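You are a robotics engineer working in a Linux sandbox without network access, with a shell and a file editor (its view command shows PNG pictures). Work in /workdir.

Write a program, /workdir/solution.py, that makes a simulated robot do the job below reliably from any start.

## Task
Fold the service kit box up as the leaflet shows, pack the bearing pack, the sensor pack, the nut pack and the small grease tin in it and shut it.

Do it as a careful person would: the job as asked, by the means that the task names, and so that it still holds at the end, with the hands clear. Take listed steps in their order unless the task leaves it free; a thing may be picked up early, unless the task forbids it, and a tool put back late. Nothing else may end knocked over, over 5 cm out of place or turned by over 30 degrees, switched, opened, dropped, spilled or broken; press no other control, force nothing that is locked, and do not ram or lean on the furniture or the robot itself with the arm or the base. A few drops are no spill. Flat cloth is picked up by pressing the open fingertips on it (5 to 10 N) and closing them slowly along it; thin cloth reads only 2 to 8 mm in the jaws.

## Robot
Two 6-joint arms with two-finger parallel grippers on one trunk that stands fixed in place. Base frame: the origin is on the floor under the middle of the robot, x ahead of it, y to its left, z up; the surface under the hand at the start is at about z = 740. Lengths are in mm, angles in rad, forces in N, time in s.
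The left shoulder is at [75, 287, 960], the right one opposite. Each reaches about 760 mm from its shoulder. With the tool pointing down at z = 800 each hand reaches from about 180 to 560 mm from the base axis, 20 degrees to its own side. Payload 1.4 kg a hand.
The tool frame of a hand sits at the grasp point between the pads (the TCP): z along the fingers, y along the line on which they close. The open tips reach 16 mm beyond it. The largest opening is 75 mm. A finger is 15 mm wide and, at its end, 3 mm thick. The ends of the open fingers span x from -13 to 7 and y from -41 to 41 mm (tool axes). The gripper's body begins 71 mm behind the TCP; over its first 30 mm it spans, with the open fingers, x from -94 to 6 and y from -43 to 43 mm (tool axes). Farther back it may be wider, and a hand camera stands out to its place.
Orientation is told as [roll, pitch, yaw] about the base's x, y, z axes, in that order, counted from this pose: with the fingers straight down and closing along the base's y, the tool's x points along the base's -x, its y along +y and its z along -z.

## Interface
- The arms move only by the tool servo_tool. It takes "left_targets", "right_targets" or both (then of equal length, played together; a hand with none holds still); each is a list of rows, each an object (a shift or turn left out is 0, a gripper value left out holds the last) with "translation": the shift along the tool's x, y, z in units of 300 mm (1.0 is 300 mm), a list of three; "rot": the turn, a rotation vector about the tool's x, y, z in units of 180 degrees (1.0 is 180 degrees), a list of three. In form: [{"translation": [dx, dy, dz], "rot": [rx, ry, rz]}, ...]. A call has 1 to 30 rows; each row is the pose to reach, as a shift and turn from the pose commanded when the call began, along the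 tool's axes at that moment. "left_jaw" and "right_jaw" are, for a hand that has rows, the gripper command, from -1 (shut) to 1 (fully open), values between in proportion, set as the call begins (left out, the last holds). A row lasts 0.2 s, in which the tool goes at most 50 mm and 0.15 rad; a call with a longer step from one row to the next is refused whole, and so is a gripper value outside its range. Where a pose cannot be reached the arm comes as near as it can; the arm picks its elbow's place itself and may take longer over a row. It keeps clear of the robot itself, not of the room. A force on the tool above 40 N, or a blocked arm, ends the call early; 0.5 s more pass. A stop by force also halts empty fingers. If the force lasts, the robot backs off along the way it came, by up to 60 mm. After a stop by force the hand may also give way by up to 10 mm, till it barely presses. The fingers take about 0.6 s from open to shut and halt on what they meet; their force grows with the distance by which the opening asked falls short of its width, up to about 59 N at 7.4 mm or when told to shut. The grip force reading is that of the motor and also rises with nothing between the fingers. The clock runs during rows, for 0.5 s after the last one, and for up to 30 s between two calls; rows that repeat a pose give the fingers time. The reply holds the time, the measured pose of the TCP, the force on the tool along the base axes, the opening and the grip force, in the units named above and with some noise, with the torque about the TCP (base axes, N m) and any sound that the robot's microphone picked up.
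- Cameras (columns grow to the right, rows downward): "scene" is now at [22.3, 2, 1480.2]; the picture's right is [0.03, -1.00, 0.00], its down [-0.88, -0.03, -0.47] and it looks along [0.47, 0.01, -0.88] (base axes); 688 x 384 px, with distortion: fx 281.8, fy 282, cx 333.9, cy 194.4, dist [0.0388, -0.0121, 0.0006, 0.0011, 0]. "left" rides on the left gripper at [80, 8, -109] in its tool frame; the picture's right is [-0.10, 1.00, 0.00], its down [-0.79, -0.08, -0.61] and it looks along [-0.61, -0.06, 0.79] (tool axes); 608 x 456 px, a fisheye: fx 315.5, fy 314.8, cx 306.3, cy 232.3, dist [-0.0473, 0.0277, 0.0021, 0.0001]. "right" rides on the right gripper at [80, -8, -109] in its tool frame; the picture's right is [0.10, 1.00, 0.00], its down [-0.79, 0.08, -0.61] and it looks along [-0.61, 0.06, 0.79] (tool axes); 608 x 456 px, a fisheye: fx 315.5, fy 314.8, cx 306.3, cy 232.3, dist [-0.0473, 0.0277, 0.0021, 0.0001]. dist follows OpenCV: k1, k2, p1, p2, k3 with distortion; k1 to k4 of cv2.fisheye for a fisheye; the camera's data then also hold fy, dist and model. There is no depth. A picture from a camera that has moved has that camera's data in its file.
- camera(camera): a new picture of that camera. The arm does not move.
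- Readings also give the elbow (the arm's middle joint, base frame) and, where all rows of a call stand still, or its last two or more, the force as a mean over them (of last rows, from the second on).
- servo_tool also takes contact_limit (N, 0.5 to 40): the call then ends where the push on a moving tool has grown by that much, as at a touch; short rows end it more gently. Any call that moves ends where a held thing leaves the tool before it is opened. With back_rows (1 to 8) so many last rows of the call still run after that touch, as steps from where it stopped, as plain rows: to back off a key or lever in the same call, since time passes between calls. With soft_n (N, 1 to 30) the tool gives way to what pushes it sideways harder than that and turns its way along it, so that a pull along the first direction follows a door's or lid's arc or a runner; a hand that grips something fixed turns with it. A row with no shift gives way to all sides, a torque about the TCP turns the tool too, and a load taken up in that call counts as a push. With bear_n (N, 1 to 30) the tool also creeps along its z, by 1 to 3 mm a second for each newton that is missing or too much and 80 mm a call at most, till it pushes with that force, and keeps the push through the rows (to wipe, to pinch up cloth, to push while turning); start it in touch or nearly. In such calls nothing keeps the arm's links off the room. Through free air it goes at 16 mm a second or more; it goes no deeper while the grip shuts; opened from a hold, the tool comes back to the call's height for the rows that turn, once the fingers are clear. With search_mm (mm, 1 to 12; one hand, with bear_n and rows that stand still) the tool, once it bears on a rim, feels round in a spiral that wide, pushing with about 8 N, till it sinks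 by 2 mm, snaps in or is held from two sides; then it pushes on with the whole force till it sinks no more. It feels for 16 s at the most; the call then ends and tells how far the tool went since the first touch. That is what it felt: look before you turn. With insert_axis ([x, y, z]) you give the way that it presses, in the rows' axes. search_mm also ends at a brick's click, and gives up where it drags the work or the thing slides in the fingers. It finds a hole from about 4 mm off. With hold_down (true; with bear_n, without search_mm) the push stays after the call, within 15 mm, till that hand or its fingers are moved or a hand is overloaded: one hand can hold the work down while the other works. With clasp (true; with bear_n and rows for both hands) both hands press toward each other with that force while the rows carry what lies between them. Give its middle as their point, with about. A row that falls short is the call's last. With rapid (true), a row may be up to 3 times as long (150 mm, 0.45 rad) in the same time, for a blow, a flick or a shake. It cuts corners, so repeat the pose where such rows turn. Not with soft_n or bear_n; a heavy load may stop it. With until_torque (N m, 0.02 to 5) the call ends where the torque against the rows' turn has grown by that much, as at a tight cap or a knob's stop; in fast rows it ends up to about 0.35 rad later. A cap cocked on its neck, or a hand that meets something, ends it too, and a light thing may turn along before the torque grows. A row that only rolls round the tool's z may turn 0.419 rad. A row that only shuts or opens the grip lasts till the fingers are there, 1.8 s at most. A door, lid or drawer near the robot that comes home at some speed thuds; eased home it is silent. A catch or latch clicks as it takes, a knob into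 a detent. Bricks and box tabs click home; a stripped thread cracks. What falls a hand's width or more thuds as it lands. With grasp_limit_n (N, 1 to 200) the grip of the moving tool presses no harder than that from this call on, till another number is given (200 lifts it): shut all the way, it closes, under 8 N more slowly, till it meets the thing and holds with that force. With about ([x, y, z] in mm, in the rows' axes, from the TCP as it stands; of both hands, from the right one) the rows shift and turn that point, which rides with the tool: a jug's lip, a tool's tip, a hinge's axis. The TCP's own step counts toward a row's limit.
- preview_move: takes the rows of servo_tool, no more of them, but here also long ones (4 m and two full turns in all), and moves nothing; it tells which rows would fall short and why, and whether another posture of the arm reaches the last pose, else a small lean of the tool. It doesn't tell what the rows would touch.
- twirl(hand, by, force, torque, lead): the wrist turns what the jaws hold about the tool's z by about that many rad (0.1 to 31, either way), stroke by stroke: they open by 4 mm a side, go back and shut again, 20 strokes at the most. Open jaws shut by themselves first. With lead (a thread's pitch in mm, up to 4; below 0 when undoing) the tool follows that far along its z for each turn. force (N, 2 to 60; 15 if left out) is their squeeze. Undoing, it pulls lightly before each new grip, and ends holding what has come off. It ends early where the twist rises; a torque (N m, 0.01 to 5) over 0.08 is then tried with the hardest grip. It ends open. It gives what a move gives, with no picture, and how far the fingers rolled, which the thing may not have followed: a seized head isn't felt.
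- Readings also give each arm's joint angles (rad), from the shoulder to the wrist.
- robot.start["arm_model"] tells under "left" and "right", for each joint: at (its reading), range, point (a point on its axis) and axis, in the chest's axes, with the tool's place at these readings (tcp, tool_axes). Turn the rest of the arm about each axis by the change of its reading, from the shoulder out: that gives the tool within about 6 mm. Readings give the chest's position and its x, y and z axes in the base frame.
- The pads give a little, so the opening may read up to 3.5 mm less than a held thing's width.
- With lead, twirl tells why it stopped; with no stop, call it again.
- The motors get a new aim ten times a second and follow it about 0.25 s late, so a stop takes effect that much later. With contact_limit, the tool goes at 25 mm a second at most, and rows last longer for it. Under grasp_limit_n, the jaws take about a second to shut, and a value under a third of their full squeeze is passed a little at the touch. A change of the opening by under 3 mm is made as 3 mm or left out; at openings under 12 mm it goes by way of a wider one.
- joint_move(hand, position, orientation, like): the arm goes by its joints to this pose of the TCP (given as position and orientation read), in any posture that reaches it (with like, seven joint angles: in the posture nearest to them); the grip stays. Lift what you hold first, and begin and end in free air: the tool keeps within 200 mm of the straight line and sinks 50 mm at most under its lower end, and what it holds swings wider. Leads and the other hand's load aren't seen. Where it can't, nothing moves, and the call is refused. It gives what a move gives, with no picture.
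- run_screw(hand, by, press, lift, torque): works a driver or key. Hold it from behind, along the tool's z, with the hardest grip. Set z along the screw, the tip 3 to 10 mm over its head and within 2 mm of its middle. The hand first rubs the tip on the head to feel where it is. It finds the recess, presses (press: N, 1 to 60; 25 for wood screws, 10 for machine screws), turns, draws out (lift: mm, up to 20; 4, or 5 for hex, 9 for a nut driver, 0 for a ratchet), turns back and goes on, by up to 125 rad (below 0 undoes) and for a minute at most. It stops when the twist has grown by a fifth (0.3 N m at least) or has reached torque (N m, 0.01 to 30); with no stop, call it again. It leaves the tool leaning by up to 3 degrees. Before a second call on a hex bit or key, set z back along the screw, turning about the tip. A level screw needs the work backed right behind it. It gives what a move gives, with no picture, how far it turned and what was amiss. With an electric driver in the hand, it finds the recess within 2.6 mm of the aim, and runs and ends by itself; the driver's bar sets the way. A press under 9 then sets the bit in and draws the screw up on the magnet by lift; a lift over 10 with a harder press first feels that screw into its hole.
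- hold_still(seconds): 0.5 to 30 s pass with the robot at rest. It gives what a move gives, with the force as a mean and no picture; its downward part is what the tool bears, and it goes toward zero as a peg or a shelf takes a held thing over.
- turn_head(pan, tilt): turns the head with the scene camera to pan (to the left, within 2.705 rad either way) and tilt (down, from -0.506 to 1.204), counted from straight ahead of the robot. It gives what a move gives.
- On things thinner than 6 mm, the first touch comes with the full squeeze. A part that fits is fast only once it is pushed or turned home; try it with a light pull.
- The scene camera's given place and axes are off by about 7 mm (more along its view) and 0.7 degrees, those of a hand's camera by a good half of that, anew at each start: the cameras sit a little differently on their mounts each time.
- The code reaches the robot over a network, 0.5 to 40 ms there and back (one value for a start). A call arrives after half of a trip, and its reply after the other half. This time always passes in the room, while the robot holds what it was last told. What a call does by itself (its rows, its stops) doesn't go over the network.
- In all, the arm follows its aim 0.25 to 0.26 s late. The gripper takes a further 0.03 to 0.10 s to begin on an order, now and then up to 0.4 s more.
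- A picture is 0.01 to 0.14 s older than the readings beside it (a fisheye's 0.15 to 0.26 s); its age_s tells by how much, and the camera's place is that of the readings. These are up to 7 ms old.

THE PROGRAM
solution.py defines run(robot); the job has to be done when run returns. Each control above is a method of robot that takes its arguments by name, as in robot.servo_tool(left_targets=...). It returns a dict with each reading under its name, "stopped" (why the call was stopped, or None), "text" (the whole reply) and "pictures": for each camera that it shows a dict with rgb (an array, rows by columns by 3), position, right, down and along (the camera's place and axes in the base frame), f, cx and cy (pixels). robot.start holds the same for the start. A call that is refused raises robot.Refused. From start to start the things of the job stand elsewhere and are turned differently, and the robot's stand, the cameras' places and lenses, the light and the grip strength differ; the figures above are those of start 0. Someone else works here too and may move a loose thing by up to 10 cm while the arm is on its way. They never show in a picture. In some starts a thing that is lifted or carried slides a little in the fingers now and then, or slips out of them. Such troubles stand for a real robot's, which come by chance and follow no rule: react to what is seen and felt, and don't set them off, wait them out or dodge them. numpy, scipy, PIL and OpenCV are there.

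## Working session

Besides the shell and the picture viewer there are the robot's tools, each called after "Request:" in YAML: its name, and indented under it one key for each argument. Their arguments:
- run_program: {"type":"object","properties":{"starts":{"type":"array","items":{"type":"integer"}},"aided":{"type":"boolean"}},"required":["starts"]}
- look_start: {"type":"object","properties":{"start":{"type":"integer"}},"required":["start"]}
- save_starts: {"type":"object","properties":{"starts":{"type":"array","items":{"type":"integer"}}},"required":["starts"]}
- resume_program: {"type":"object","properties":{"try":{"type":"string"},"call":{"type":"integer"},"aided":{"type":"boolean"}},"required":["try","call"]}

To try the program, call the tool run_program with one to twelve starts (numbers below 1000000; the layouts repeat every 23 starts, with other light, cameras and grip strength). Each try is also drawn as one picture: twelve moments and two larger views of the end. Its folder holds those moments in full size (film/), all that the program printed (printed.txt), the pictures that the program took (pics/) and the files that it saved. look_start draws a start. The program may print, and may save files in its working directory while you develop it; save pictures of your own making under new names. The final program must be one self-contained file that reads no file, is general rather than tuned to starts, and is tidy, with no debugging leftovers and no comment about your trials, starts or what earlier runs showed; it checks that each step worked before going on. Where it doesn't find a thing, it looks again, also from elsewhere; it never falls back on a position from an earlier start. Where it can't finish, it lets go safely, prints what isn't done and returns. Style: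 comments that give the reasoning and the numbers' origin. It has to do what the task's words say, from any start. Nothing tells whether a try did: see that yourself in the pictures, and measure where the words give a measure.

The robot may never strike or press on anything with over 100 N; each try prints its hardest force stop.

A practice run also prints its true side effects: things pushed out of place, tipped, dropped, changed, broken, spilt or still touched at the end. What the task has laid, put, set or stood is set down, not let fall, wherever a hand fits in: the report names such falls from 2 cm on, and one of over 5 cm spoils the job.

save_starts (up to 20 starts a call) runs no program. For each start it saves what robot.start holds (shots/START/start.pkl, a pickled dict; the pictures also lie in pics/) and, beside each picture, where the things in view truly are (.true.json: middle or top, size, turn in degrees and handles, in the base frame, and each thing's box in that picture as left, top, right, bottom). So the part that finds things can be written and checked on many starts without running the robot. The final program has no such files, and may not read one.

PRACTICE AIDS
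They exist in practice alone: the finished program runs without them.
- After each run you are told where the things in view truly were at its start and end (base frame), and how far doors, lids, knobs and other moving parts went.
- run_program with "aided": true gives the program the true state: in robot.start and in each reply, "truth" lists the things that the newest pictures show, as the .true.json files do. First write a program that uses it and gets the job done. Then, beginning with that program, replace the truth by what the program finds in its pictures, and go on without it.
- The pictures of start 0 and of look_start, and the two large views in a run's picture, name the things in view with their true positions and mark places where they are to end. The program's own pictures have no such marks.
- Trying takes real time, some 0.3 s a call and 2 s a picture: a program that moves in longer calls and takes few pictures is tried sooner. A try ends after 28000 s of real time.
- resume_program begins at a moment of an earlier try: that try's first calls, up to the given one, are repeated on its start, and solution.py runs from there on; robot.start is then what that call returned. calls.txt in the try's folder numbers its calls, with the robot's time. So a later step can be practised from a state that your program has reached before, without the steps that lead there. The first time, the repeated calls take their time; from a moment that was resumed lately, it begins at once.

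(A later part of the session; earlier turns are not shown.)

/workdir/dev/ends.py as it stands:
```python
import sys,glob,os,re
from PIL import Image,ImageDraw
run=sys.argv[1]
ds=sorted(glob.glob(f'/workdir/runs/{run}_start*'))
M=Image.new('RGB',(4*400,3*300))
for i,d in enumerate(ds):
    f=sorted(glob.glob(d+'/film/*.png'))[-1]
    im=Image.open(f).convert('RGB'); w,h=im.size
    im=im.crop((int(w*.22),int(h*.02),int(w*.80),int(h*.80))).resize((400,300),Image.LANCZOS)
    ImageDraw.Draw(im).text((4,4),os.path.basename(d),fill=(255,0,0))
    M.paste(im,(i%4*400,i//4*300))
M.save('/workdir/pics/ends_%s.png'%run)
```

View /workdir/pics/ins_137b.png

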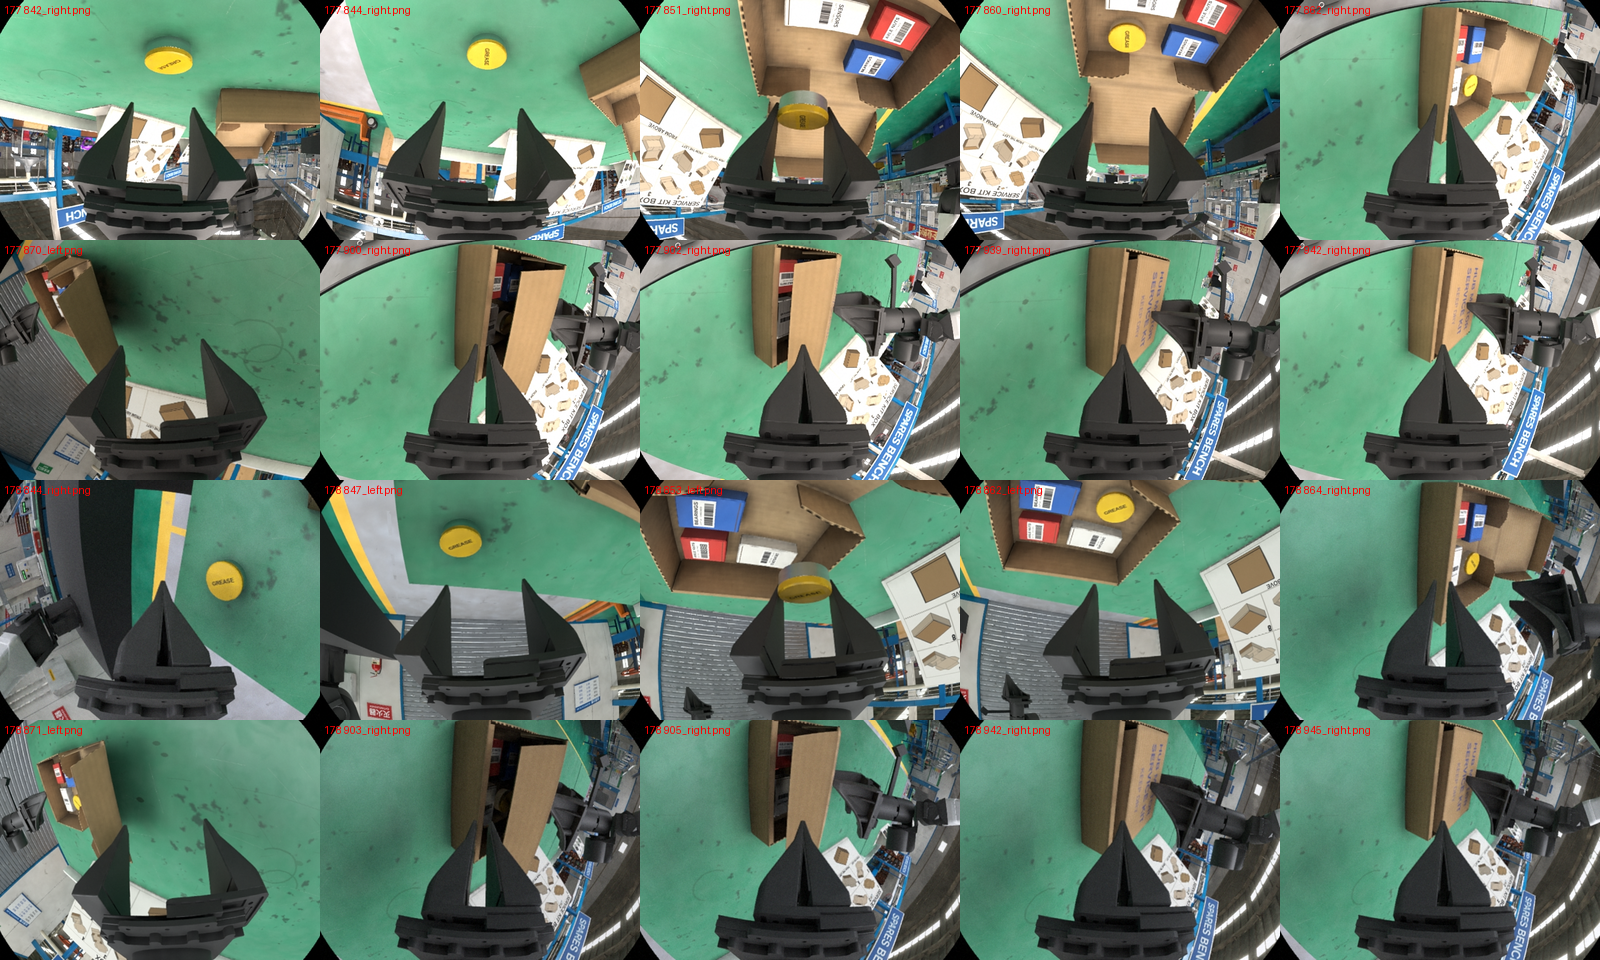

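Request:
run_program:
  starts: [183,184,185,186,187,188,189,190,191,192,193]

```text
start 183: the program ran to its end; ended at 1748 s after 887 calls; force stops 0; side effects: none; picture: runs/138_start183/film.png
truly, at the start (base frame, mm): service kit box middle [494.0, 104.0, 741.0], turned 33.0 degrees; bearing pack middle [453.0, -120.0, 749.0], turned 98.0 degrees; service kit box inside top [493.0, 105.0, 743.0], turned 33.0 degrees; sensor pack middle [399.0, -337.0, 749.0], turned 35.0 degrees; nut pack middle [404.0, -210.0, 749.0], turned 90.0 degrees; small grease tin middle [276.0, -286.0, 749.0], turned -128.0 degrees; service kit box left back ear middle [341.0, 126.0, 741.0], turned to 0.0 degrees (shut 90.0, open 0.0); service kit box left side middle [396.0, 40.0, 741.0], turned to 0.0 degrees (shut 90.0, open 0.0); service kit box left lid wing middle [295.0, 216.0, 741.0], turned to 0.0 degrees (shut 90.0, open 0.0); service kit box left front ear middle [452.0, -46.0, 741.0], turned to -0.0 degrees (shut 90.0, open 0.0); service kit box back wall middle [438.0, 190.0, 741.0], turned to -0.0 degrees (shut 90.0, open 0.0); service kit box lid middle [386.0, 271.0, 741.0], turned to 0.0 degrees (shut 90.0, open 0.0); service kit box inner wall middle [581.0, -30.0, 741.0], turned to -0.0 degrees (shut 90.0, open 0.0); service kit box wall top middle [566.0, -6.0, 741.0], turned to -0.0 degrees (shut 90.0, open 0.0); service kit box lid flap middle [335.0, 349.0, 741.0], turned to 0.0 degrees (shut 90.0, open 0.0); service kit box front wall middle [550.0, 18.0, 741.0], turned to -0.0 degrees (shut 90.0, open 0.0)
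truly, at the end (base frame, mm): service kit box middle [398.0, 24.0, 741.0], turned 9.0 degrees; service kit box back wall middle [385.0, 100.0, 767.0], turned to 87.5 degrees (shut 90.0, open 0.0); service kit box left back ear middle [324.0, 86.0, 767.0], turned to 89.4 degrees (shut 90.0, open 0.0)
truly, parts that move: service kit box left back ear turns from 90 (shut) to 0 (open) degrees: 0 at the start, -18.3 to 149.3 on the way, 89.4 at the end; service kit box left side turns from 90 (shut) to 0 (open) degrees: 0 at the start, 0 to 144.4 on the way, 89.5 at the end; service kit box left lid wing turns from 90 (shut) to 0 (open) degrees: 0 at the start, 0 to 159.5 on the way, 94.4 at the end; service kit box left front ear turns from 90 (shut) to 0 (open) degrees: -0 at the start, -18 to 149.5 on the way, 89.6 at the end; service kit box back wall turns from 90 (shut) to 0 (open) degrees: -0 at the start, -1.1 to 90.5 on the way, 87.5 at the end; service kit box lid turns from 90 (shut) to 0 (open) degrees: 0 at the start, -8.6 to 92.2 on the way, 92.2 at the end; service kit box inner wall turns from 90 (shut) to 0 (open) degrees: -0 at the start, -0 to 120.9 on the way, 90.2 at the end; service kit box wall top turns from 90 (shut) to 0 (open) degrees: -0 at the start, -0 to 90.6 on the way, 89 at the end
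The box is folded, packed and shut.

start 184: the program ran to its end; ended at 1720 s after 931 calls; force stops 0; side effects: none; picture: runs/138_start184/film.png
truly, at the start (base frame, mm): service kit box middle [415.0, 151.0, 741.0], turned 14.0 degrees; bearing pack middle [307.0, -151.0, 749.0], turned -67.0 degrees; service kit box inside top [415.0, 153.0, 743.0], turned 14.0 degrees; sensor pack middle [399.0, -339.0, 749.0], turned 152.0 degrees; nut pack middle [581.0, -71.0, 749.0], turned 156.0 degrees; small grease tin middle [476.0, -195.0, 749.0], turned 170.0 degrees; service kit box left side middle [302.0, 122.0, 741.0], turned to 0.0 degrees (shut 90.0, open 0.0); service kit box left front ear middle [328.0, 22.0, 741.0], turned to -0.0 degrees (shut 90.0, open 0.0); service kit box front wall middle [441.0, 52.0, 741.0], turned to -0.0 degrees (shut 90.0, open 0.0); service kit box left back ear middle [277.0, 220.0, 741.0], turned to 0.0 degrees (shut 90.0, open 0.0); service kit box wall top middle [448.0, 24.0, 741.0], turned to -0.0 degrees (shut 90.0, open 0.0); service kit box inner wall middle [455.0, -4.0, 741.0], turned to -0.0 degrees (shut 90.0, open 0.0); service kit box back wall middle [390.0, 250.0, 741.0], turned to -0.0 degrees (shut 90.0, open 0.0); service kit box right side middle [529.0, 180.0, 741.0], turned to 0.0 degrees (shut 90.0, open 0.0); service kit box right front ear middle [554.0, 81.0, 741.0], turned to -0.0 degrees (shut 90.0, open 0.0); service kit box left lid wing middle [262.0, 320.0, 741.0], turned to 0.0 degrees (shut 90.0, open 0.0)
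truly, at the end (base frame, mm): service kit box middle [392.0, 2.0, 741.0], turned 0.0 degrees; service kit box inside top [392.0, 4.0, 743.0], turned 0.0 degrees
truly, parts that move: service kit box left side turns from 90 (shut) to 0 (open) degrees: 0 at the start, 0 to 142.8 on the way, 89.5 at the end; service kit box left front ear turns from 90 (shut) to 0 (open) degrees: -0 at the start, -13.8 to 148.8 on the way, 89.6 at the end; service kit box front wall turns from 90 (shut) to 0 (open) degrees: -0 at the start, -0.2 to 91 on the way, 89.4 at the end; service kit box left back ear turns from 90 (shut) to 0 (open) degrees: 0 at the start, -14.1 to 150.2 on the way, 89.4 at the end; service kit box wall top turns from 90 (shut) to 0 (open) degrees: -0 at the start, -0.1 to 89.2 on the way, 87.9 at the end; service kit box inner wall turns from 90 (shut) to 0 (open) degrees: -0 at the start, -0 to 120.5 on the way, 91.3 at the end; service kit box back wall turns from 90 (shut) to 0 (open) degrees: -0 at the start, -1.4 to 90.5 on the way, 87.5 at the end; service kit box right side turns from 90 (shut) to 0 (open) degrees: 0 at the start, 0 to 139.5 on the way, 89.5 at the end
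The box is folded, packed and shut.

start 185: the program ran to its end; ended at 1764 s after 968 calls; force stops 1, the hardest at 40 N; side effects: none; picture: runs/138_start185/film.png
truly, at the start (base frame, mm): service kit box middle [389.0, 69.0, 741.0], turned -3.0 degrees; bearing pack middle [422.0, -259.0, 749.0], turned 171.0 degrees; service kit box inside top [389.0, 71.0, 743.0], turned -3.0 degrees; sensor pack middle [522.0, -142.0, 749.0], turned 13.0 degrees; nut pack middle [259.0, -225.0, 749.0], turned 166.0 degrees; small grease tin middle [281.0, -153.0, 749.0], turned -7.0 degrees; service kit box left side middle [272.0, 75.0, 741.0], turned to 0.0 degrees (shut 90.0, open 0.0); service kit box left front ear middle [267.0, -28.0, 741.0], turned to -0.0 degrees (shut 90.0, open 0.0); service kit box left back ear middle [277.0, 176.0, 741.0], turned to 0.0 degrees (shut 90.0, open 0.0); service kit box front wall middle [384.0, -33.0, 741.0], turned to -0.0 degrees (shut 90.0, open 0.0); service kit box wall top middle [383.0, -62.0, 741.0], turned to -0.0 degrees (shut 90.0, open 0.0); service kit box back wall middle [394.0, 171.0, 741.0], turned to -0.0 degrees (shut 90.0, open 0.0); service kit box inner wall middle [382.0, -90.0, 741.0], turned to -0.0 degrees (shut 90.0, open 0.0); service kit box left lid wing middle [292.0, 276.0, 741.0], turned to 0.0 degrees (shut 90.0, open 0.0); service kit box right side middle [506.0, 64.0, 741.0], turned to 0.0 degrees (shut 90.0, open 0.0); service kit box right front ear middle [501.0, -39.0, 741.0], turned to -0.0 degrees (shut 90.0, open 0.0)
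truly, at the end (base frame, mm): service kit box middle [402.0, 24.0, 741.0], turned 9.0 degrees; service kit box inside top [402.0, 26.0, 743.0], turned 9.0 degrees; service kit box back wall middle [390.0, 101.0, 767.0], turned to 87.6 degrees (shut 90.0, open 0.0); service kit box left back ear middle [328.0, 87.0, 767.0], turned to 89.4 degrees (shut 90.0, open 0.0)
truly, parts that move: service kit box left side turns from 90 (shut) to 0 (open) degrees: 0 at the start, 0 to 140.1 on the way, 89.6 at the end; service kit box left front ear turns from 90 (shut) to 0 (open) degrees: -0 at the start, -8.1 to 149.3 on the way, 89.6 at the end; service kit box left back ear turns from 90 (shut) to 0 (open) degrees: 0 at the start, -8.3 to 149.9 on the way, 89.4 at the end; service kit box front wall turns from 90 (shut) to 0 (open) degrees: -0 at the start, -0.6 to 91.4 on the way, 89.4 at the end; service kit box wall top turns from 90 (shut) to 0 (open) degrees: -0 at the start, -0.2 to 90.1 on the way, 88.7 at the end; service kit box back wall turns from 90 (shut) to 0 (open) degrees: -0 at the start, -1.2 to 90.5 on the way, 87.6 at the end; service kit box inner wall turns from 90 (shut) to 0 (open) degrees: -0 at the start, -0 to 122 on the way, 90.5 at the end; service kit box left lid wing turns from 90 (shut) to 0 (open) degrees: 0 at the start, 0 to 160 on the way, 94.9 at the end
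pinch of the side+: the hand was stopped
The box is folded, packed and shut.

start 186: the program ran to its end; ended at 1798 s after 963 calls; force stops 0; side effects: none; picture: runs/138_start186/film.png
truly, at the start (base frame, mm): service kit box middle [472.0, 182.0, 741.0], turned -32.0 degrees; bearing pack middle [637.0, -164.0, 749.0], turned -4.0 degrees; service kit box inside top [473.0, 183.0, 743.0], turned -32.0 degrees; sensor pack middle [464.0, -260.0, 749.0], turned 78.0 degrees; nut pack middle [406.0, -94.0, 749.0], turned 171.0 degrees; small grease tin middle [497.0, -92.0, 749.0], turned 0.0 degrees; service kit box left front ear middle [318.0, 156.0, 741.0], turned to -0.0 degrees (shut 90.0, open 0.0); service kit box left side middle [372.0, 243.0, 741.0], turned to 0.0 degrees (shut 90.0, open 0.0); service kit box front wall middle [418.0, 94.0, 741.0], turned to -0.0 degrees (shut 90.0, open 0.0); service kit box wall top middle [403.0, 70.0, 741.0], turned to -0.0 degrees (shut 90.0, open 0.0); service kit box inner wall middle [388.0, 46.0, 741.0], turned to -0.0 degrees (shut 90.0, open 0.0); service kit box left back ear middle [425.0, 330.0, 741.0], turned to 0.0 degrees (shut 90.0, open 0.0); service kit box back wall middle [525.0, 269.0, 741.0], turned to -0.0 degrees (shut 90.0, open 0.0); service kit box right front ear middle [518.0, 33.0, 741.0], turned to -0.0 degrees (shut 90.0, open 0.0); service kit box right side middle [572.0, 120.0, 741.0], turned to 0.0 degrees (shut 90.0, open 0.0); service kit box left lid wing middle [487.0, 410.0, 741.0], turned to 0.0 degrees (shut 90.0, open 0.0)
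truly, at the end (base frame, mm): service kit box middle [403.0, 47.0, 741.0], turned -11.0 degrees; service kit box left back ear middle [355.0, 131.0, 767.0], turned to 89.4 degrees (shut 90.0, open 0.0); service kit box back wall middle [418.0, 123.0, 767.0], turned to 87.5 degrees (shut 90.0, open 0.0)
truly, parts that move: service kit box left front ear turns from 90 (shut) to 0 (open) degrees: -0 at the start, -27.8 to 150.2 on the way, 89.6 at the end; service kit box left side turns from 90 (shut) to 0 (open) degrees: 0 at the start, 0 to 148 on the way, 89.5 at the end; service kit box front wall turns from 90 (shut) to 0 (open) degrees: -0 at the start, -0.1 to 90.6 on the way, 89.4 at the end; service kit box wall top turns from 90 (shut) to 0 (open) degrees: -0 at the start, -0.1 to 88.6 on the way, 87.8 at the end; service kit box inner wall turns from 90 (shut) to 0 (open) degrees: -0 at the start, -0 to 122 on the way, 91.4 at the end; service kit box left back ear turns from 90 (shut) to 0 (open) degrees: 0 at the start, -27.8 to 149.8 on the way, 89.4 at the end; service kit box back wall turns from 90 (shut) to 0 (open) degrees: -0 at the start, -1.2 to 90.5 on the way, 87.5 at the end; service kit box right front ear turns from 90 (shut) to 0 (open) degrees: -0 at the start, -8 to 149.4 on the way, 89.6 at the end
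The box is folded, packed and shut.

start 187: the program ran to its end; ended at 1913 s after 1077 calls; force stops 0; side effects: none; picture: runs/138_start187/film.png
truly, at the start (base frame, mm): service kit box middle [486.0, 263.0, 741.0], turned -24.0 degrees; bearing pack middle [651.0, -109.0, 749.0], turned 101.0 degrees; service kit box inside top [486.0, 265.0, 743.0], turned -24.0 degrees; sensor pack middle [559.0, -204.0, 749.0], turned 7.0 degrees; nut pack middle [579.0, -5.0, 749.0], turned 26.0 degrees; small grease tin middle [674.0, 45.0, 749.0], turned 93.0 degrees; service kit box left front ear middle [337.0, 218.0, 741.0], turned to -0.0 degrees (shut 90.0, open 0.0); service kit box left side middle [379.0, 311.0, 741.0], turned to 0.0 degrees (shut 90.0, open 0.0); service kit box front wall middle [444.0, 170.0, 741.0], turned to -0.0 degrees (shut 90.0, open 0.0); service kit box wall top middle [432.0, 144.0, 741.0], turned to -0.0 degrees (shut 90.0, open 0.0); service kit box inner wall middle [420.0, 118.0, 741.0], turned to -0.0 degrees (shut 90.0, open 0.0); service kit box left back ear middle [421.0, 404.0, 741.0], turned to 0.0 degrees (shut 90.0, open 0.0); service kit box back wall middle [528.0, 357.0, 741.0], turned to -0.0 degrees (shut 90.0, open 0.0); service kit box right front ear middle [550.0, 122.0, 741.0], turned to -0.0 degrees (shut 90.0, open 0.0); service kit box right side middle [593.0, 215.0, 741.0], turned to 0.0 degrees (shut 90.0, open 0.0); service kit box left lid wing middle [471.0, 492.0, 741.0], turned to 0.0 degrees (shut 90.0, open 0.0)
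truly, at the end (base frame, mm): service kit box middle [443.0, -4.0, 741.0], turned -3.0 degrees; service kit box inside top [443.0, -3.0, 743.0], turned -3.0 degrees
truly, parts that move: service kit box left front ear turns from 90 (shut) to 0 (open) degrees: -0 at the start, -18 to 149.8 on the way, 89.6 at the end; service kit box left side turns from 90 (shut) to 0 (open) degrees: 0 at the start, 0 to 144.3 on the way, 89.5 at the end; service kit box front wall turns from 90 (shut) to 0 (open) degrees: -0 at the start, -0.1 to 91.8 on the way, 89.4 at the end; service kit box wall top turns from 90 (shut) to 0 (open) degrees: -0 at the start, -0.2 to 89.9 on the way, 88.6 at the end; service kit box inner wall turns from 90 (shut) to 0 (open) degrees: -0 at the start, -0 to 123.8 on the way, 90.6 at the end; service kit box left back ear turns from 90 (shut) to 0 (open) degrees: 0 at the start, -18.3 to 149.7 on the way, 89.4 at the end; service kit box back wall turns from 90 (shut) to 0 (open) degrees: -0 at the start, -1.5 to 90.5 on the way, 87.5 at the end; service kit box right front ear turns from 90 (shut) to 0 (open) degrees: -0 at the start, -4 to 141.5 on the way, 89.6 at the end
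The box is folded, packed and shut.

start 188: the program ran to its end; ended at 1721 s after 910 calls; force stops 1, the hardest at 43 N; side effects: none; picture: runs/138_start188/film.png
truly, at the start (base frame, mm): service kit box middle [428.0, 188.0, 741.0], turned 13.0 degrees; bearing pack middle [408.0, -57.0, 749.0], turned 118.0 degrees; service kit box inside top [428.0, 190.0, 743.0], turned 13.0 degrees; sensor pack middle [380.0, -208.0, 749.0], turned -178.0 degrees; nut pack middle [541.0, -155.0, 749.0], turned -47.0 degrees; small grease tin middle [259.0, 4.0, 749.0], turned -108.0 degrees; service kit box left side middle [314.0, 162.0, 741.0], turned to 0.0 degrees (shut 90.0, open 0.0); service kit box left front ear middle [337.0, 62.0, 741.0], turned to -0.0 degrees (shut 90.0, open 0.0); service kit box left back ear middle [292.0, 261.0, 741.0], turned to 0.0 degrees (shut 90.0, open 0.0); service kit box front wall middle [451.0, 88.0, 741.0], turned to -0.0 degrees (shut 90.0, open 0.0); service kit box wall top middle [457.0, 60.0, 741.0], turned to -0.0 degrees (shut 90.0, open 0.0); service kit box inner wall middle [463.0, 32.0, 741.0], turned to -0.0 degrees (shut 90.0, open 0.0); service kit box back wall middle [406.0, 288.0, 741.0], turned to -0.0 degrees (shut 90.0, open 0.0); service kit box left lid wing middle [280.0, 362.0, 741.0], turned to 0.0 degrees (shut 90.0, open 0.0); service kit box right side middle [543.0, 214.0, 741.0], turned to 0.0 degrees (shut 90.0, open 0.0); service kit box right front ear middle [565.0, 114.0, 741.0], turned to -0.0 degrees (shut 90.0, open 0.0)
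truly, at the end (base frame, mm): service kit box middle [405.0, 50.0, 741.0], turned -10.0 degrees; service kit box inside top [405.0, 52.0, 743.0], turned -10.0 degrees; service kit box left back ear middle [356.0, 133.0, 767.0], turned to 89.5 degrees (shut 90.0, open 0.0); service kit box back wall middle [418.0, 127.0, 767.0], turned to 87.6 degrees (shut 90.0, open 0.0)
truly, parts that move: service kit box left side turns from 90 (shut) to 0 (open) degrees: 0 at the start, 0 to 146.1 on the way, 90.3 at the end; service kit box left front ear turns from 90 (shut) to 0 (open) degrees: -0 at the start, -22.4 to 149.1 on the way, 89.6 at the end; service kit box left back ear turns from 90 (shut) to 0 (open) degrees: 0 at the start, -22.7 to 149.2 on the way, 89.5 at the end; service kit box front wall turns from 90 (shut) to 0 (open) degrees: -0 at the start, -0.1 to 92.7 on the way, 89.4 at the end; service kit box wall top turns from 90 (shut) to 0 (open) degrees: -0 at the start, -8.3 to 90.8 on the way, 89.1 at the end; service kit box inner wall turns from 90 (shut) to 0 (open) degrees: -0 at the start, -0 to 129.3 on the way, 90.1 at the end; service kit box back wall turns from 90 (shut) to 0 (open) degrees: -0 at the start, -1.1 to 90.5 on the way, 87.6 at the end; service kit box left lid wing turns from 90 (shut) to 0 (open) degrees: 0 at the start, 0 to 158 on the way, 94 at the end
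roll of the inner wall: the inner wall has jammed
The box is folded, packed and shut.

start 189: the program ran to its end; ended at 1747 s after 955 calls; force stops 0; side effects: none; picture: runs/138_start189/film.png
truly, at the start (base frame, mm): service kit box middle [427.0, 171.0, 741.0], turned -10.0 degrees; bearing pack middle [500.0, -257.0, 749.0], turned 83.0 degrees; service kit box inside top [428.0, 173.0, 743.0], turned -10.0 degrees; sensor pack middle [410.0, -100.0, 749.0], turned 93.0 degrees; nut pack middle [575.0, -89.0, 749.0], turned -108.0 degrees; small grease tin middle [340.0, -281.0, 749.0], turned 38.0 degrees; service kit box left side middle [312.0, 192.0, 741.0], turned to 0.0 degrees (shut 90.0, open 0.0); service kit box left front ear middle [294.0, 91.0, 741.0], turned to -0.0 degrees (shut 90.0, open 0.0); service kit box front wall middle [409.0, 71.0, 741.0], turned to -0.0 degrees (shut 90.0, open 0.0); service kit box wall top middle [404.0, 42.0, 741.0], turned to -0.0 degrees (shut 90.0, open 0.0); service kit box left back ear middle [330.0, 292.0, 741.0], turned to 0.0 degrees (shut 90.0, open 0.0); service kit box back wall middle [445.0, 272.0, 741.0], turned to -0.0 degrees (shut 90.0, open 0.0); service kit box inner wall middle [399.0, 14.0, 741.0], turned to -0.0 degrees (shut 90.0, open 0.0); service kit box right side middle [543.0, 151.0, 741.0], turned to 0.0 degrees (shut 90.0, open 0.0); service kit box right front ear middle [524.0, 50.0, 741.0], turned to -0.0 degrees (shut 90.0, open 0.0); service kit box right back ear middle [560.0, 251.0, 741.0], turned to 0.0 degrees (shut 90.0, open 0.0)
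truly, at the end (base frame, mm): service kit box middle [404.0, 25.0, 741.0], turned 10.0 degrees; service kit box inside top [403.0, 26.0, 743.0], turned 10.0 degrees; service kit box back wall middle [391.0, 100.0, 767.0], turned to 90.0 degrees (shut 90.0, open 0.0)
truly, parts that move: service kit box left side turns from 90 (shut) to 0 (open) degrees: 0 at the start, 0 to 145.4 on the way, 89.5 at the end; service kit box left front ear turns from 90 (shut) to 0 (open) degrees: -0 at the start, -25.7 to 149.3 on the way, 89.6 at the end; service kit box front wall turns from 90 (shut) to 0 (open) degrees: -0 at the start, -0.1 to 90.6 on the way, 89.4 at the end; service kit box wall top turns from 90 (shut) to 0 (open) degrees: -0 at the start, -0 to 89.4 on the way, 88.7 at the end; service kit box left back ear turns from 90 (shut) to 0 (open) degrees: 0 at the start, -25.7 to 149.8 on the way, 89.6 at the end; service kit box back wall turns from 90 (shut) to 0 (open) degrees: -0 at the start, -1.7 to 90.5 on the way, 90 at the end; service kit box inner wall turns from 90 (shut) to 0 (open) degrees: -0 at the start, -0 to 121.2 on the way, 90.5 at the end; service kit box right side turns from 90 (shut) to 0 (open) degrees: 0 at the start, 0 to 138.6 on the way, 89.5 at the end
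The box is folded, packed and shut.

start 190: the program ran to its end; ended at 1655 s after 906 calls; force stops 0; side effects: none; picture: runs/138_start190/film.png
truly, at the start (base frame, mm): service kit box middle [352.0, 119.0, 741.0], turned -23.0 degrees; bearing pack middle [320.0, -295.0, 749.0], turned -26.0 degrees; service kit box inside top [353.0, 120.0, 743.0], turned -23.0 degrees; sensor pack middle [506.0, -277.0, 749.0], turned -168.0 degrees; nut pack middle [530.0, -92.0, 749.0], turned 151.0 degrees; small grease tin middle [407.0, -209.0, 749.0], turned -59.0 degrees; service kit box front wall middle [312.0, 24.0, 741.0], turned to -0.0 degrees (shut 90.0, open 0.0); service kit box wall top middle [301.0, -2.0, 741.0], turned to -0.0 degrees (shut 90.0, open 0.0); service kit box left side middle [244.0, 165.0, 741.0], turned to 0.0 degrees (shut 90.0, open 0.0); service kit box inner wall middle [289.0, -28.0, 741.0], turned to -0.0 degrees (shut 90.0, open 0.0); service kit box left front ear middle [204.0, 70.0, 741.0], turned to -0.0 degrees (shut 90.0, open 0.0); service kit box right side middle [460.0, 73.0, 741.0], turned to 0.0 degrees (shut 90.0, open 0.0); service kit box back wall middle [392.0, 213.0, 741.0], turned to -0.0 degrees (shut 90.0, open 0.0); service kit box right front ear middle [419.0, -22.0, 741.0], turned to -0.0 degrees (shut 90.0, open 0.0); service kit box left back ear middle [284.0, 258.0, 741.0], turned to 0.0 degrees (shut 90.0, open 0.0); service kit box right back ear middle [500.0, 166.0, 741.0], turned to 0.0 degrees (shut 90.0, open 0.0)
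truly, at the end (base frame, mm): service kit box middle [412.0, 26.0, 741.0], turned 10.0 degrees; service kit box inside top [412.0, 28.0, 743.0], turned 10.0 degrees; service kit box back wall middle [398.0, 103.0, 767.0], turned to 87.5 degrees (shut 90.0, open 0.0); service kit box left back ear middle [337.0, 87.0, 767.0], turned to 89.4 degrees (shut 90.0, open 0.0)
truly, parts that move: service kit box front wall turns from 90 (shut) to 0 (open) degrees: -0 at the start, -0.3 to 91.7 on the way, 89.4 at the end; service kit box wall top turns from 90 (shut) to 0 (open) degrees: -0 at the start, -0.2 to 90.3 on the way, 88.7 at the end; service kit box left side turns from 90 (shut) to 0 (open) degrees: 0 at the start, 0 to 139.9 on the way, 89.5 at the end; service kit box inner wall turns from 90 (shut) to 0 (open) degrees: -0 at the start, -0 to 123.2 on the way, 90.5 at the end; service kit box left front ear turns from 90 (shut) to 0 (open) degrees: -0 at the start, -7.7 to 149.1 on the way, 89.6 at the end; service kit box right side turns from 90 (shut) to 0 (open) degrees: 0 at the start, 0 to 138.4 on the way, 89.5 at the end; service kit box back wall turns from 90 (shut) to 0 (open) degrees: -0 at the start, -1.1 to 90.5 on the way, 87.5 at the end; service kit box right front ear turns from 90 (shut) to 0 (open) degrees: -0 at the start, -7.8 to 141.7 on the way, 89.6 at the end
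The box is folded, packed and shut.

start 191: the program ran to its end; ended at 1823 s after 958 calls; force stops 0; side effects: none; picture: runs/138_start191/film.png
truly, at the start (base frame, mm): service kit box middle [470.0, 299.0, 741.0], turned 151.0 degrees; bearing pack middle [414.0, -43.0, 749.0], turned 100.0 degrees; service kit box inside top [470.0, 298.0, 743.0], turned 151.0 degrees; sensor pack middle [543.0, -199.0, 749.0], turned 92.0 degrees; nut pack middle [719.0, -43.0, 749.0], turned -148.0 degrees; small grease tin middle [559.0, -50.0, 749.0], turned 99.0 degrees; service kit box lid middle [373.0, 126.0, 741.0], turned to -0.0 degrees (shut 90.0, open 0.0); service kit box back wall middle [420.0, 210.0, 741.0], turned to -0.0 degrees (shut 90.0, open 0.0); service kit box right lid wing middle [278.0, 175.0, 741.0], turned to 0.0 degrees (shut 90.0, open 0.0); service kit box right back ear middle [319.0, 268.0, 741.0], turned to 0.0 degrees (shut 90.0, open 0.0); service kit box lid flap middle [327.0, 45.0, 741.0], turned to 0.0 degrees (shut 90.0, open 0.0); service kit box left lid wing middle [464.0, 71.0, 741.0], turned to 0.0 degrees (shut 90.0, open 0.0); service kit box left back ear middle [522.0, 153.0, 741.0], turned to 0.0 degrees (shut 90.0, open 0.0); service kit box right side middle [368.0, 357.0, 741.0], turned to 0.0 degrees (shut 90.0, open 0.0); service kit box left side middle [573.0, 242.0, 741.0], turned to -0.0 degrees (shut 90.0, open 0.0); service kit box front wall middle [521.0, 388.0, 741.0], turned to -0.0 degrees (shut 90.0, open 0.0)
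truly, at the end (base frame, mm): service kit box middle [401.0, -8.0, 741.0], turned -2.0 degrees
truly, parts that move: service kit box lid turns from 90 (shut) to 0 (open) degrees: -0 at the start, -12.6 to 92.2 on the way, 91.7 at the end; service kit box back wall turns from 90 (shut) to 0 (open) degrees: -0 at the start, -0.9 to 90.5 on the way, 87.5 at the end; service kit box right lid wing turns from 90 (shut) to 0 (open) degrees: 0 at the start, 0 to 156.9 on the way, 93.3 at the end; service kit box right back ear turns from 90 (shut) to 0 (open) degrees: 0 at the start, -27.8 to 149.4 on the way, 90.1 at the end; service kit box lid flap turns from 90 (shut) to 0 (open) degrees: 0 at the start, -11.7 to 117.9 on the way, 87.9 at the end; service kit box left lid wing turns from 90 (shut) to 0 (open) degrees: 0 at the start, 0 to 156.5 on the way, 93.2 at the end; service kit box left back ear turns from 90 (shut) to 0 (open) degrees: 0 at the start, -6 to 149.9 on the way, 89.4 at the end; service kit box right side turns from 90 (shut) to 0 (open) degrees: 0 at the start, 0 to 148.1 on the way, 89.5 at the end
The box is folded, packed and shut.

start 192: the program ran to its end; ended at 1865 s after 984 calls; force stops 0; side effects: none; picture: runs/138_start192/film.png
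truly, at the start (base frame, mm): service kit box middle [390.0, 287.0, 741.0], turned 15.0 degrees; bearing pack middle [553.0, -95.0, 749.0], turned 145.0 degrees; service kit box inside top [389.0, 289.0, 743.0], turned 15.0 degrees; sensor pack middle [418.0, 27.0, 749.0], turned 166.0 degrees; nut pack middle [289.0, -71.0, 749.0], turned -87.0 degrees; small grease tin middle [235.0, 88.0, 749.0], turned 178.0 degrees; service kit box left side middle [276.0, 258.0, 741.0], turned to 0.0 degrees (shut 90.0, open 0.0); service kit box left front ear middle [302.0, 159.0, 741.0], turned to -0.0 degrees (shut 90.0, open 0.0); service kit box left back ear middle [251.0, 356.0, 741.0], turned to 0.0 degrees (shut 90.0, open 0.0); service kit box front wall middle [416.0, 188.0, 741.0], turned to -0.0 degrees (shut 90.0, open 0.0); service kit box wall top middle [423.0, 161.0, 741.0], turned to -0.0 degrees (shut 90.0, open 0.0); service kit box back wall middle [364.0, 386.0, 741.0], turned to -0.0 degrees (shut 90.0, open 0.0); service kit box inner wall middle [430.0, 133.0, 741.0], turned to -0.0 degrees (shut 90.0, open 0.0); service kit box right side middle [503.0, 317.0, 741.0], turned to 0.0 degrees (shut 90.0, open 0.0); service kit box left lid wing middle [236.0, 457.0, 741.0], turned to 0.0 degrees (shut 90.0, open 0.0); service kit box right front ear middle [529.0, 218.0, 741.0], turned to -0.0 degrees (shut 90.0, open 0.0)
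truly, at the end (base frame, mm): service kit box middle [400.0, -1.0, 741.0], turned -1.0 degrees; service kit box inside top [400.0, 1.0, 743.0], turned -1.0 degrees; leaflet middle [664.0, 273.0, 873.0], turned -83.0 degrees
truly, parts that move: service kit box left side turns from 90 (shut) to 0 (open) degrees: 0 at the start, 0 to 143.8 on the way, 89.6 at the end; service kit box left front ear turns from 90 (shut) to 0 (open) degrees: -0 at the start, -16.7 to 149.6 on the way, 89.6 at the end; service kit box left back ear turns from 90 (shut) to 0 (open) degrees: 0 at the start, -17 to 150.2 on the way, 89.4 at the end; service kit box front wall turns from 90 (shut) to 0 (open) degrees: -0 at the start, -0.2 to 90.8 on the way, 89.4 at the end; service kit box wall top turns from 90 (shut) to 0 (open) degrees: -0 at the start, -0.2 to 89.7 on the way, 88.2 at the end; service kit box back wall turns from 90 (shut) to 0 (open) degrees: -0 at the start, -2.2 to 90.6 on the way, 87.6 at the end; service kit box inner wall turns from 90 (shut) to 0 (open) degrees: -0 at the start, -0 to 121.3 on the way, 91 at the end; service kit box right side turns from 90 (shut) to 0 (open) degrees: 0 at the start, 0 to 139.7 on the way, 89.6 at the end
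The box is folded, packed and shut.

start 193: the program ran to its end; ended at 1795 s after 945 calls; force stops 0; side effects: none; picture: runs/138_start193/film.png
truly, at the start (base frame, mm): service kit box middle [445.0, 126.0, 741.0], turned 10.0 degrees; bearing pack middle [375.0, -242.0, 749.0], turned 27.0 degrees; service kit box inside top [444.0, 128.0, 743.0], turned 10.0 degrees; sensor pack middle [473.0, -209.0, 749.0], turned -4.0 degrees; nut pack middle [573.0, -173.0, 749.0], turned 33.0 degrees; small grease tin middle [635.0, -318.0, 749.0], turned -124.0 degrees; service kit box left side middle [329.0, 107.0, 741.0], turned to 0.0 degrees (shut 90.0, open 0.0); service kit box left front ear middle [346.0, 6.0, 741.0], turned to -0.0 degrees (shut 90.0, open 0.0); service kit box left back ear middle [312.0, 207.0, 741.0], turned to 0.0 degrees (shut 90.0, open 0.0); service kit box front wall middle [462.0, 26.0, 741.0], turned to -0.0 degrees (shut 90.0, open 0.0); service kit box back wall middle [428.0, 227.0, 741.0], turned to -0.0 degrees (shut 90.0, open 0.0); service kit box wall top middle [466.0, -3.0, 741.0], turned to -0.0 degrees (shut 90.0, open 0.0); service kit box inner wall middle [471.0, -31.0, 741.0], turned to -0.0 degrees (shut 90.0, open 0.0); service kit box left lid wing middle [306.0, 308.0, 741.0], turned to 0.0 degrees (shut 90.0, open 0.0); service kit box right side middle [560.0, 146.0, 741.0], turned to 0.0 degrees (shut 90.0, open 0.0); service kit box lid middle [412.0, 323.0, 741.0], turned to 0.0 degrees (shut 90.0, open 0.0)
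truly, at the end (base frame, mm): service kit box middle [399.0, -1.0, 741.0], turned -32.0 degrees; service kit box inside top [400.0, 0.0, 743.0], turned -32.0 degrees; service kit box left back ear middle [384.0, 95.0, 767.0], turned to 89.6 degrees (shut 90.0, open 0.0)
truly, parts that move: service kit box left side turns from 90 (shut) to 0 (open) degrees: 0 at the start, 0 to 143.4 on the way, 89.5 at the end; service kit box left front ear turns from 90 (shut) to 0 (open) degrees: -0 at the start, -15.2 to 149.8 on the way, 90.1 at the end; service kit box left back ear turns from 90 (shut) to 0 (open) degrees: 0 at the start, -15.8 to 150.1 on the way, 89.6 at the end; service kit box front wall turns from 90 (shut) to 0 (open) degrees: -0 at the start, -2.4 to 92.1 on the way, 89.4 at the end; service kit box back wall turns from 90 (shut) to 0 (open) degrees: -0 at the start, -1.1 to 90.5 on the way, 90 at the end; service kit box wall top turns from 90 (shut) to 0 (open) degrees: -0 at the start, -0.2 to 89 on the way, 87.4 at the end; service kit box inner wall turns from 90 (shut) to 0 (open) degrees: -0 at the start, -0 to 120.8 on the way, 91.7 at the end; service kit box left lid wing turns from 90 (shut) to 0 (open) degrees: 0 at the start, 0 to 159.9 on the way, 95.2 at the end
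small grease tin: it is not held
The box is folded, packed and shut.
```

```bash
cd /workdir; python3 dev/ends.py 138; python3 - <<'E'
import glob,os
from PIL import Image,ImageDraw
M=Image.new('RGB',(1600,900))
for i,d in enumerate(sorted(glob.glob('runs/138_start*'))):
    fs=sorted(glob.glob(d+'/pics/*.png'),key=lambda f:int(os.path.basename(f).split('_')[0]))
    f=fs[-9]
    im=Image.open(f).convert('RGB').resize((400,300),Image.LANCZOS)
    ImageDraw.Draw(im).text((4,4),os.path.basename(d)+' '+os.path.basename(f),fill=(255,0,0))
    M.paste(im,(i%4*400,i//4*300))
M.save('pics/ins_138.png')
E
cmp solution.py keep/solution_137.py && echo same; grep -n -i "trial\|earlier run\|start [0-9]\|debug\|truth\|pickle\|open(\|imwrite\|\.save(" solution.py; grep -n "^import\|^from" solution.py; sed -n 1,30p solution.py; grep -n "it is not held" -B14 -A6 solution.py
```

```text
same
15:import re
16:import time
17:from collections import Counter, defaultdict
18:from contextlib import contextmanager, suppress
19:from functools import partial
20:from itertools import product
22:import cv2
23:import numpy as np
24:from scipy.spatial.transform import Rotation
"""Fold the service kit box (a roll-end mailer) as its leaflet shows, pack the four items in it and shut it.

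The leaflet's steps: both sides up, the four ears in, the front wall up, its inner wall rolled over till the tabs
click, the back wall up, the lid's wings and flap in, the lid shut.

How it is done:
- The box is a model of panels and creases (Shape). One filter (Belief) holds its place, the creases' angles and the
  errors of the soft arms and of the cameras; every picture corrects it by the card's outline (Eyes).
- The next step follows from what is seen and heard (Job.next_step). So a fold that has sprung back, a thing that has
  been moved and an item that has slipped all lead to that step being done again, a limited number of times.
- Each kind of fold (Work) offers many ways to do it. Space picks one that the arm reaches without touching anything
  else, while the other hand holds the card down. Where there is none, the box is first dragged to a better place.
- Card springs back, so each crease is bent well past its angle and held there for a while.
"""
import re
import time
from collections import Counter, defaultdict
from contextlib import contextmanager, suppress
from functools import partial
from itertools import product

import cv2
import numpy as np
from scipy.spatial.transform import Rotation

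HANDS = ("left", "right")
OTHER = {"left": "right", "right": "left"}
TABLE = 740.0                      # height of the table top, from the task
UP = np.array([0.0, 0.0, 1.0])

2654-        """Try to take an item to the best of these places; False if none is within reach as it lies."""
2655-        space, eyes, arms = self.space, self.eyes, self.arms
2656-        choice = self.choose_carry(item, item.pose, goals, eyes.box)
2657-        if choice is None:
2658-            return False
2659-        self.count(f"carrying of the {item.name}", 14)
2660-        _, hand, grasp, goal = choice
2661-        planned_for = eyes.box.base
2662-        try:
2663-            if not self.sight(item, hand, lambda pose: pick_plan(eyes.box, pose, *grasp) + put_plan(eyes.box, pose, *grasp, goal)):
2664-                return True
2665-            arms.carrying = space.perform(hand, pick_plan(eyes.box, item.pose, *grasp))
2666-            grasp = as_held(item.pose, *grasp, arms.lag(hand))
2667-            if not arms.carrying or abs(arms.opening(hand) - grasp[1]) > 7 or not space.perform(hand, put_plan(eyes.box, item.pose, *grasp, goal)[WAY]):
2668:                raise Trouble("it is not held")
2669-            self.set_down(item, hand, grasp, goal, planned_for)
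2670-        except Trouble as trouble:
2671-            print(f"{item.name}: {trouble}")
2672-            space.withdraw(hand, 90)
2673-        arms.carrying = False
2674-        self.follow(item, hand)
```

View /workdir/pics/ends_138.png

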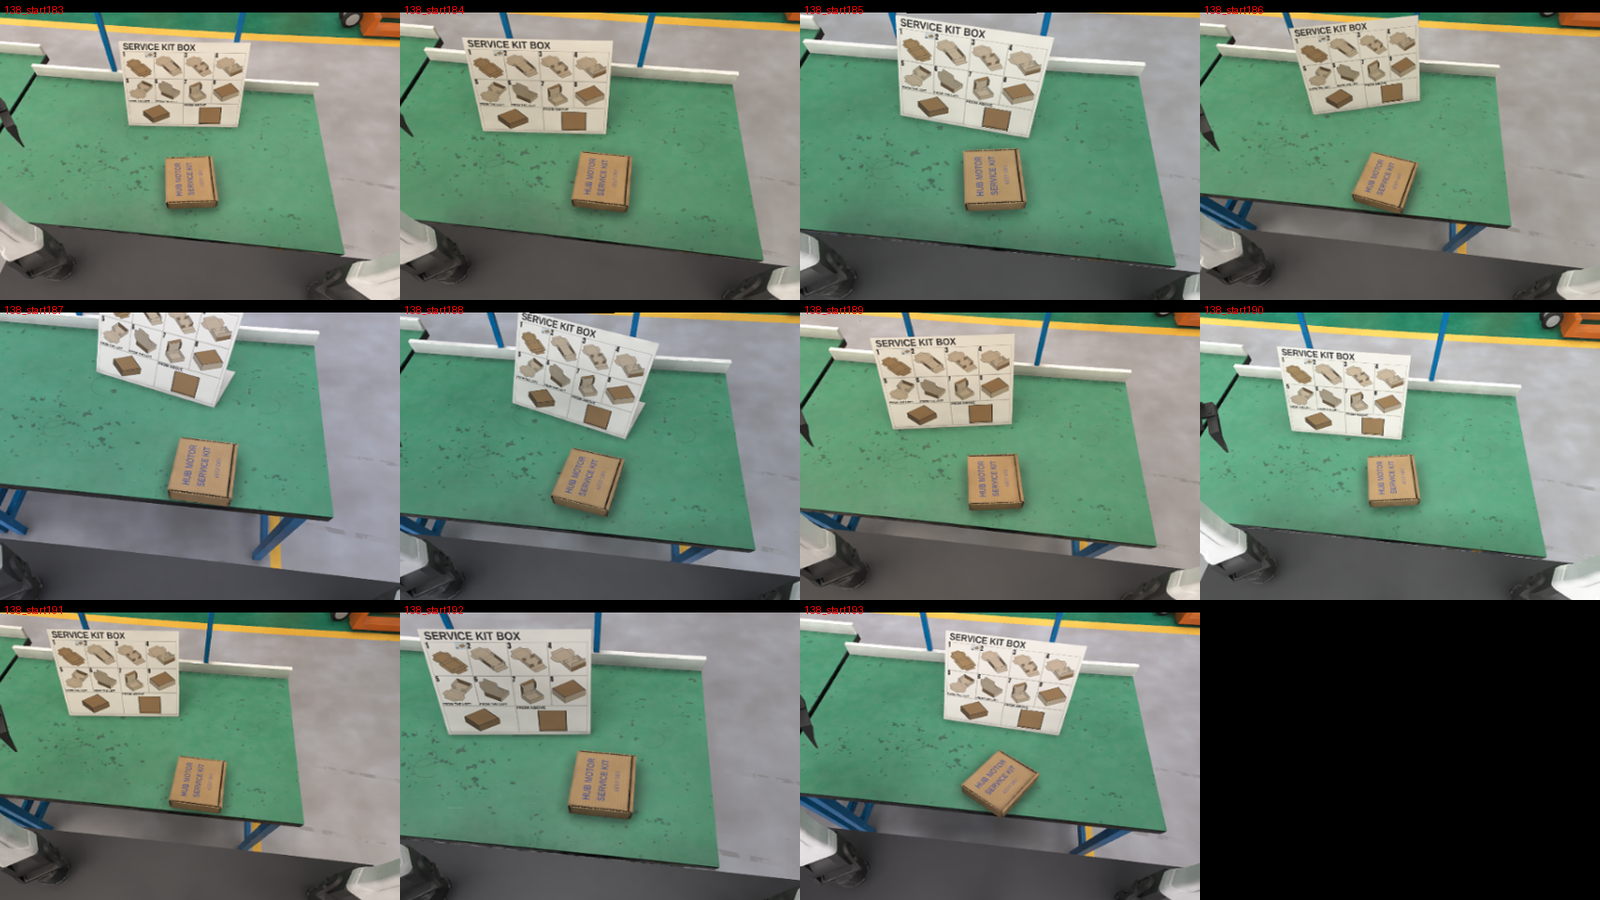

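View /workdir/pics/ins_138.png

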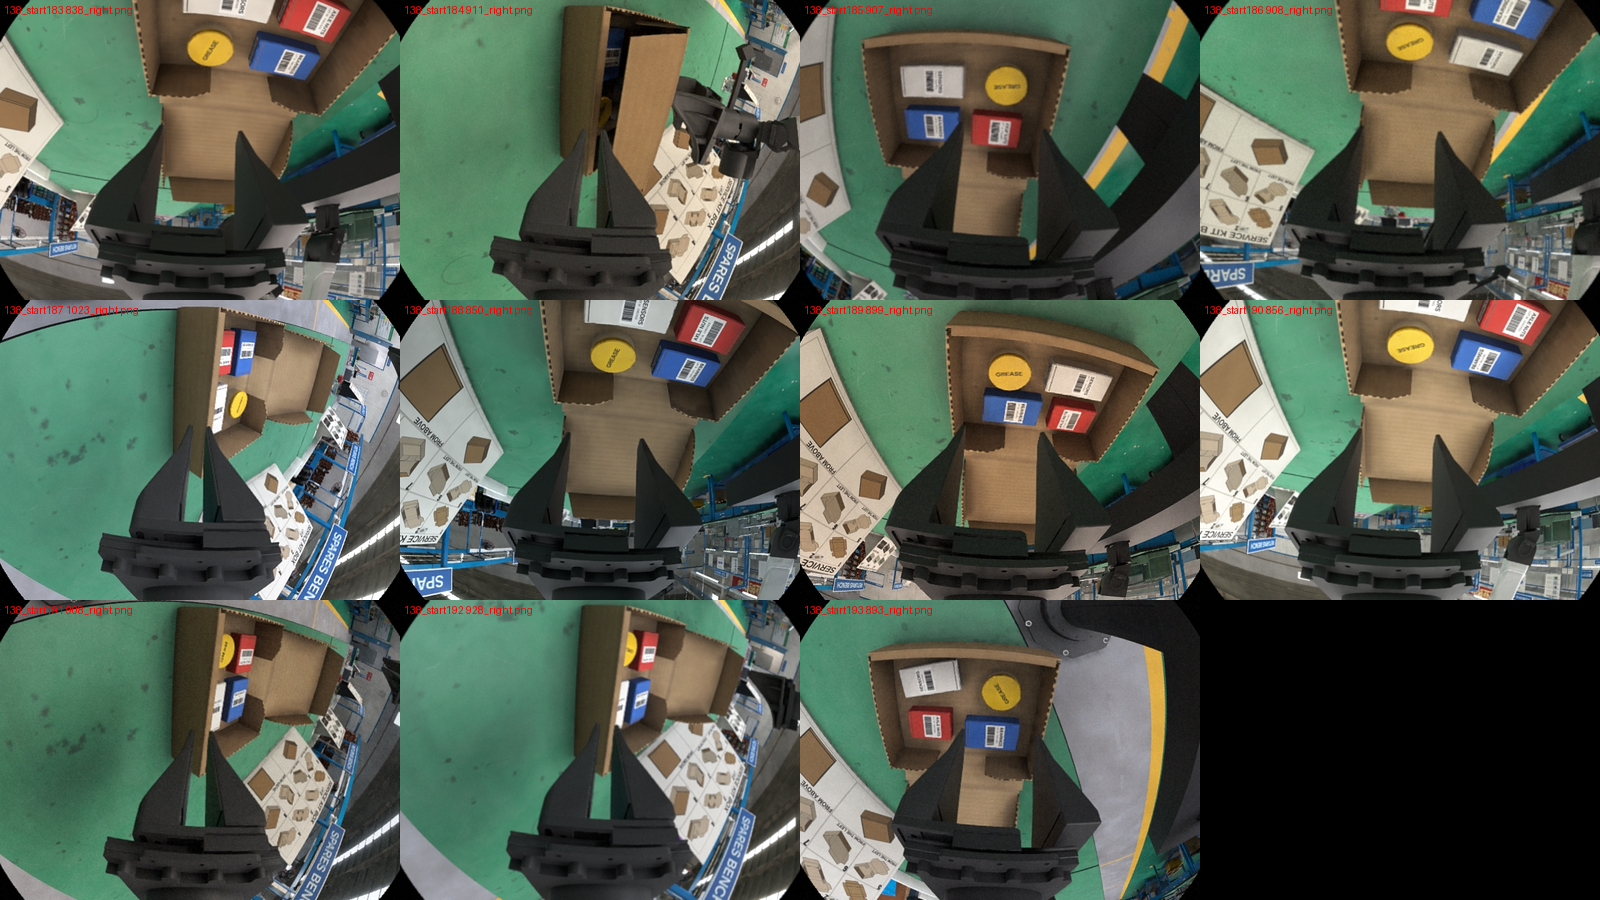

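```bash
cd /workdir; python3 - <<'E'
import glob,os
from PIL import Image,ImageDraw
M=Image.new('RGB',(1400,240+390))
def pics(s): return sorted(glob.glob(f'runs/138_start{s}/pics/*.png'),key=lambda f:int(os.path.basename(f).split('_')[0]))
for i,f in enumerate(pics(184)[-14:-10]):
    im=Image.open(f).convert('RGB').resize((320,240),Image.LANCZOS)
    ImageDraw.Draw(im).text((4,4),'184 '+os.path.basename(f),fill=(255,0,0)); M.paste(im,(i*320,0))
sc=[f for f in pics(192) if 'scene' in f]
for i,f in enumerate((sc[1],sc[-1])):
    im=Image.open(f).convert('RGB'); ImageDraw.Draw(im).text((4,4),'192 '+os.path.basename(f),fill=(255,0,0)); M.paste(im,(i*700,243))
M.save('pics/chk_138.png')
E
cmp solution.py keep/solution_137.py && echo "final file unchanged"
```

```text
final file unchanged
```

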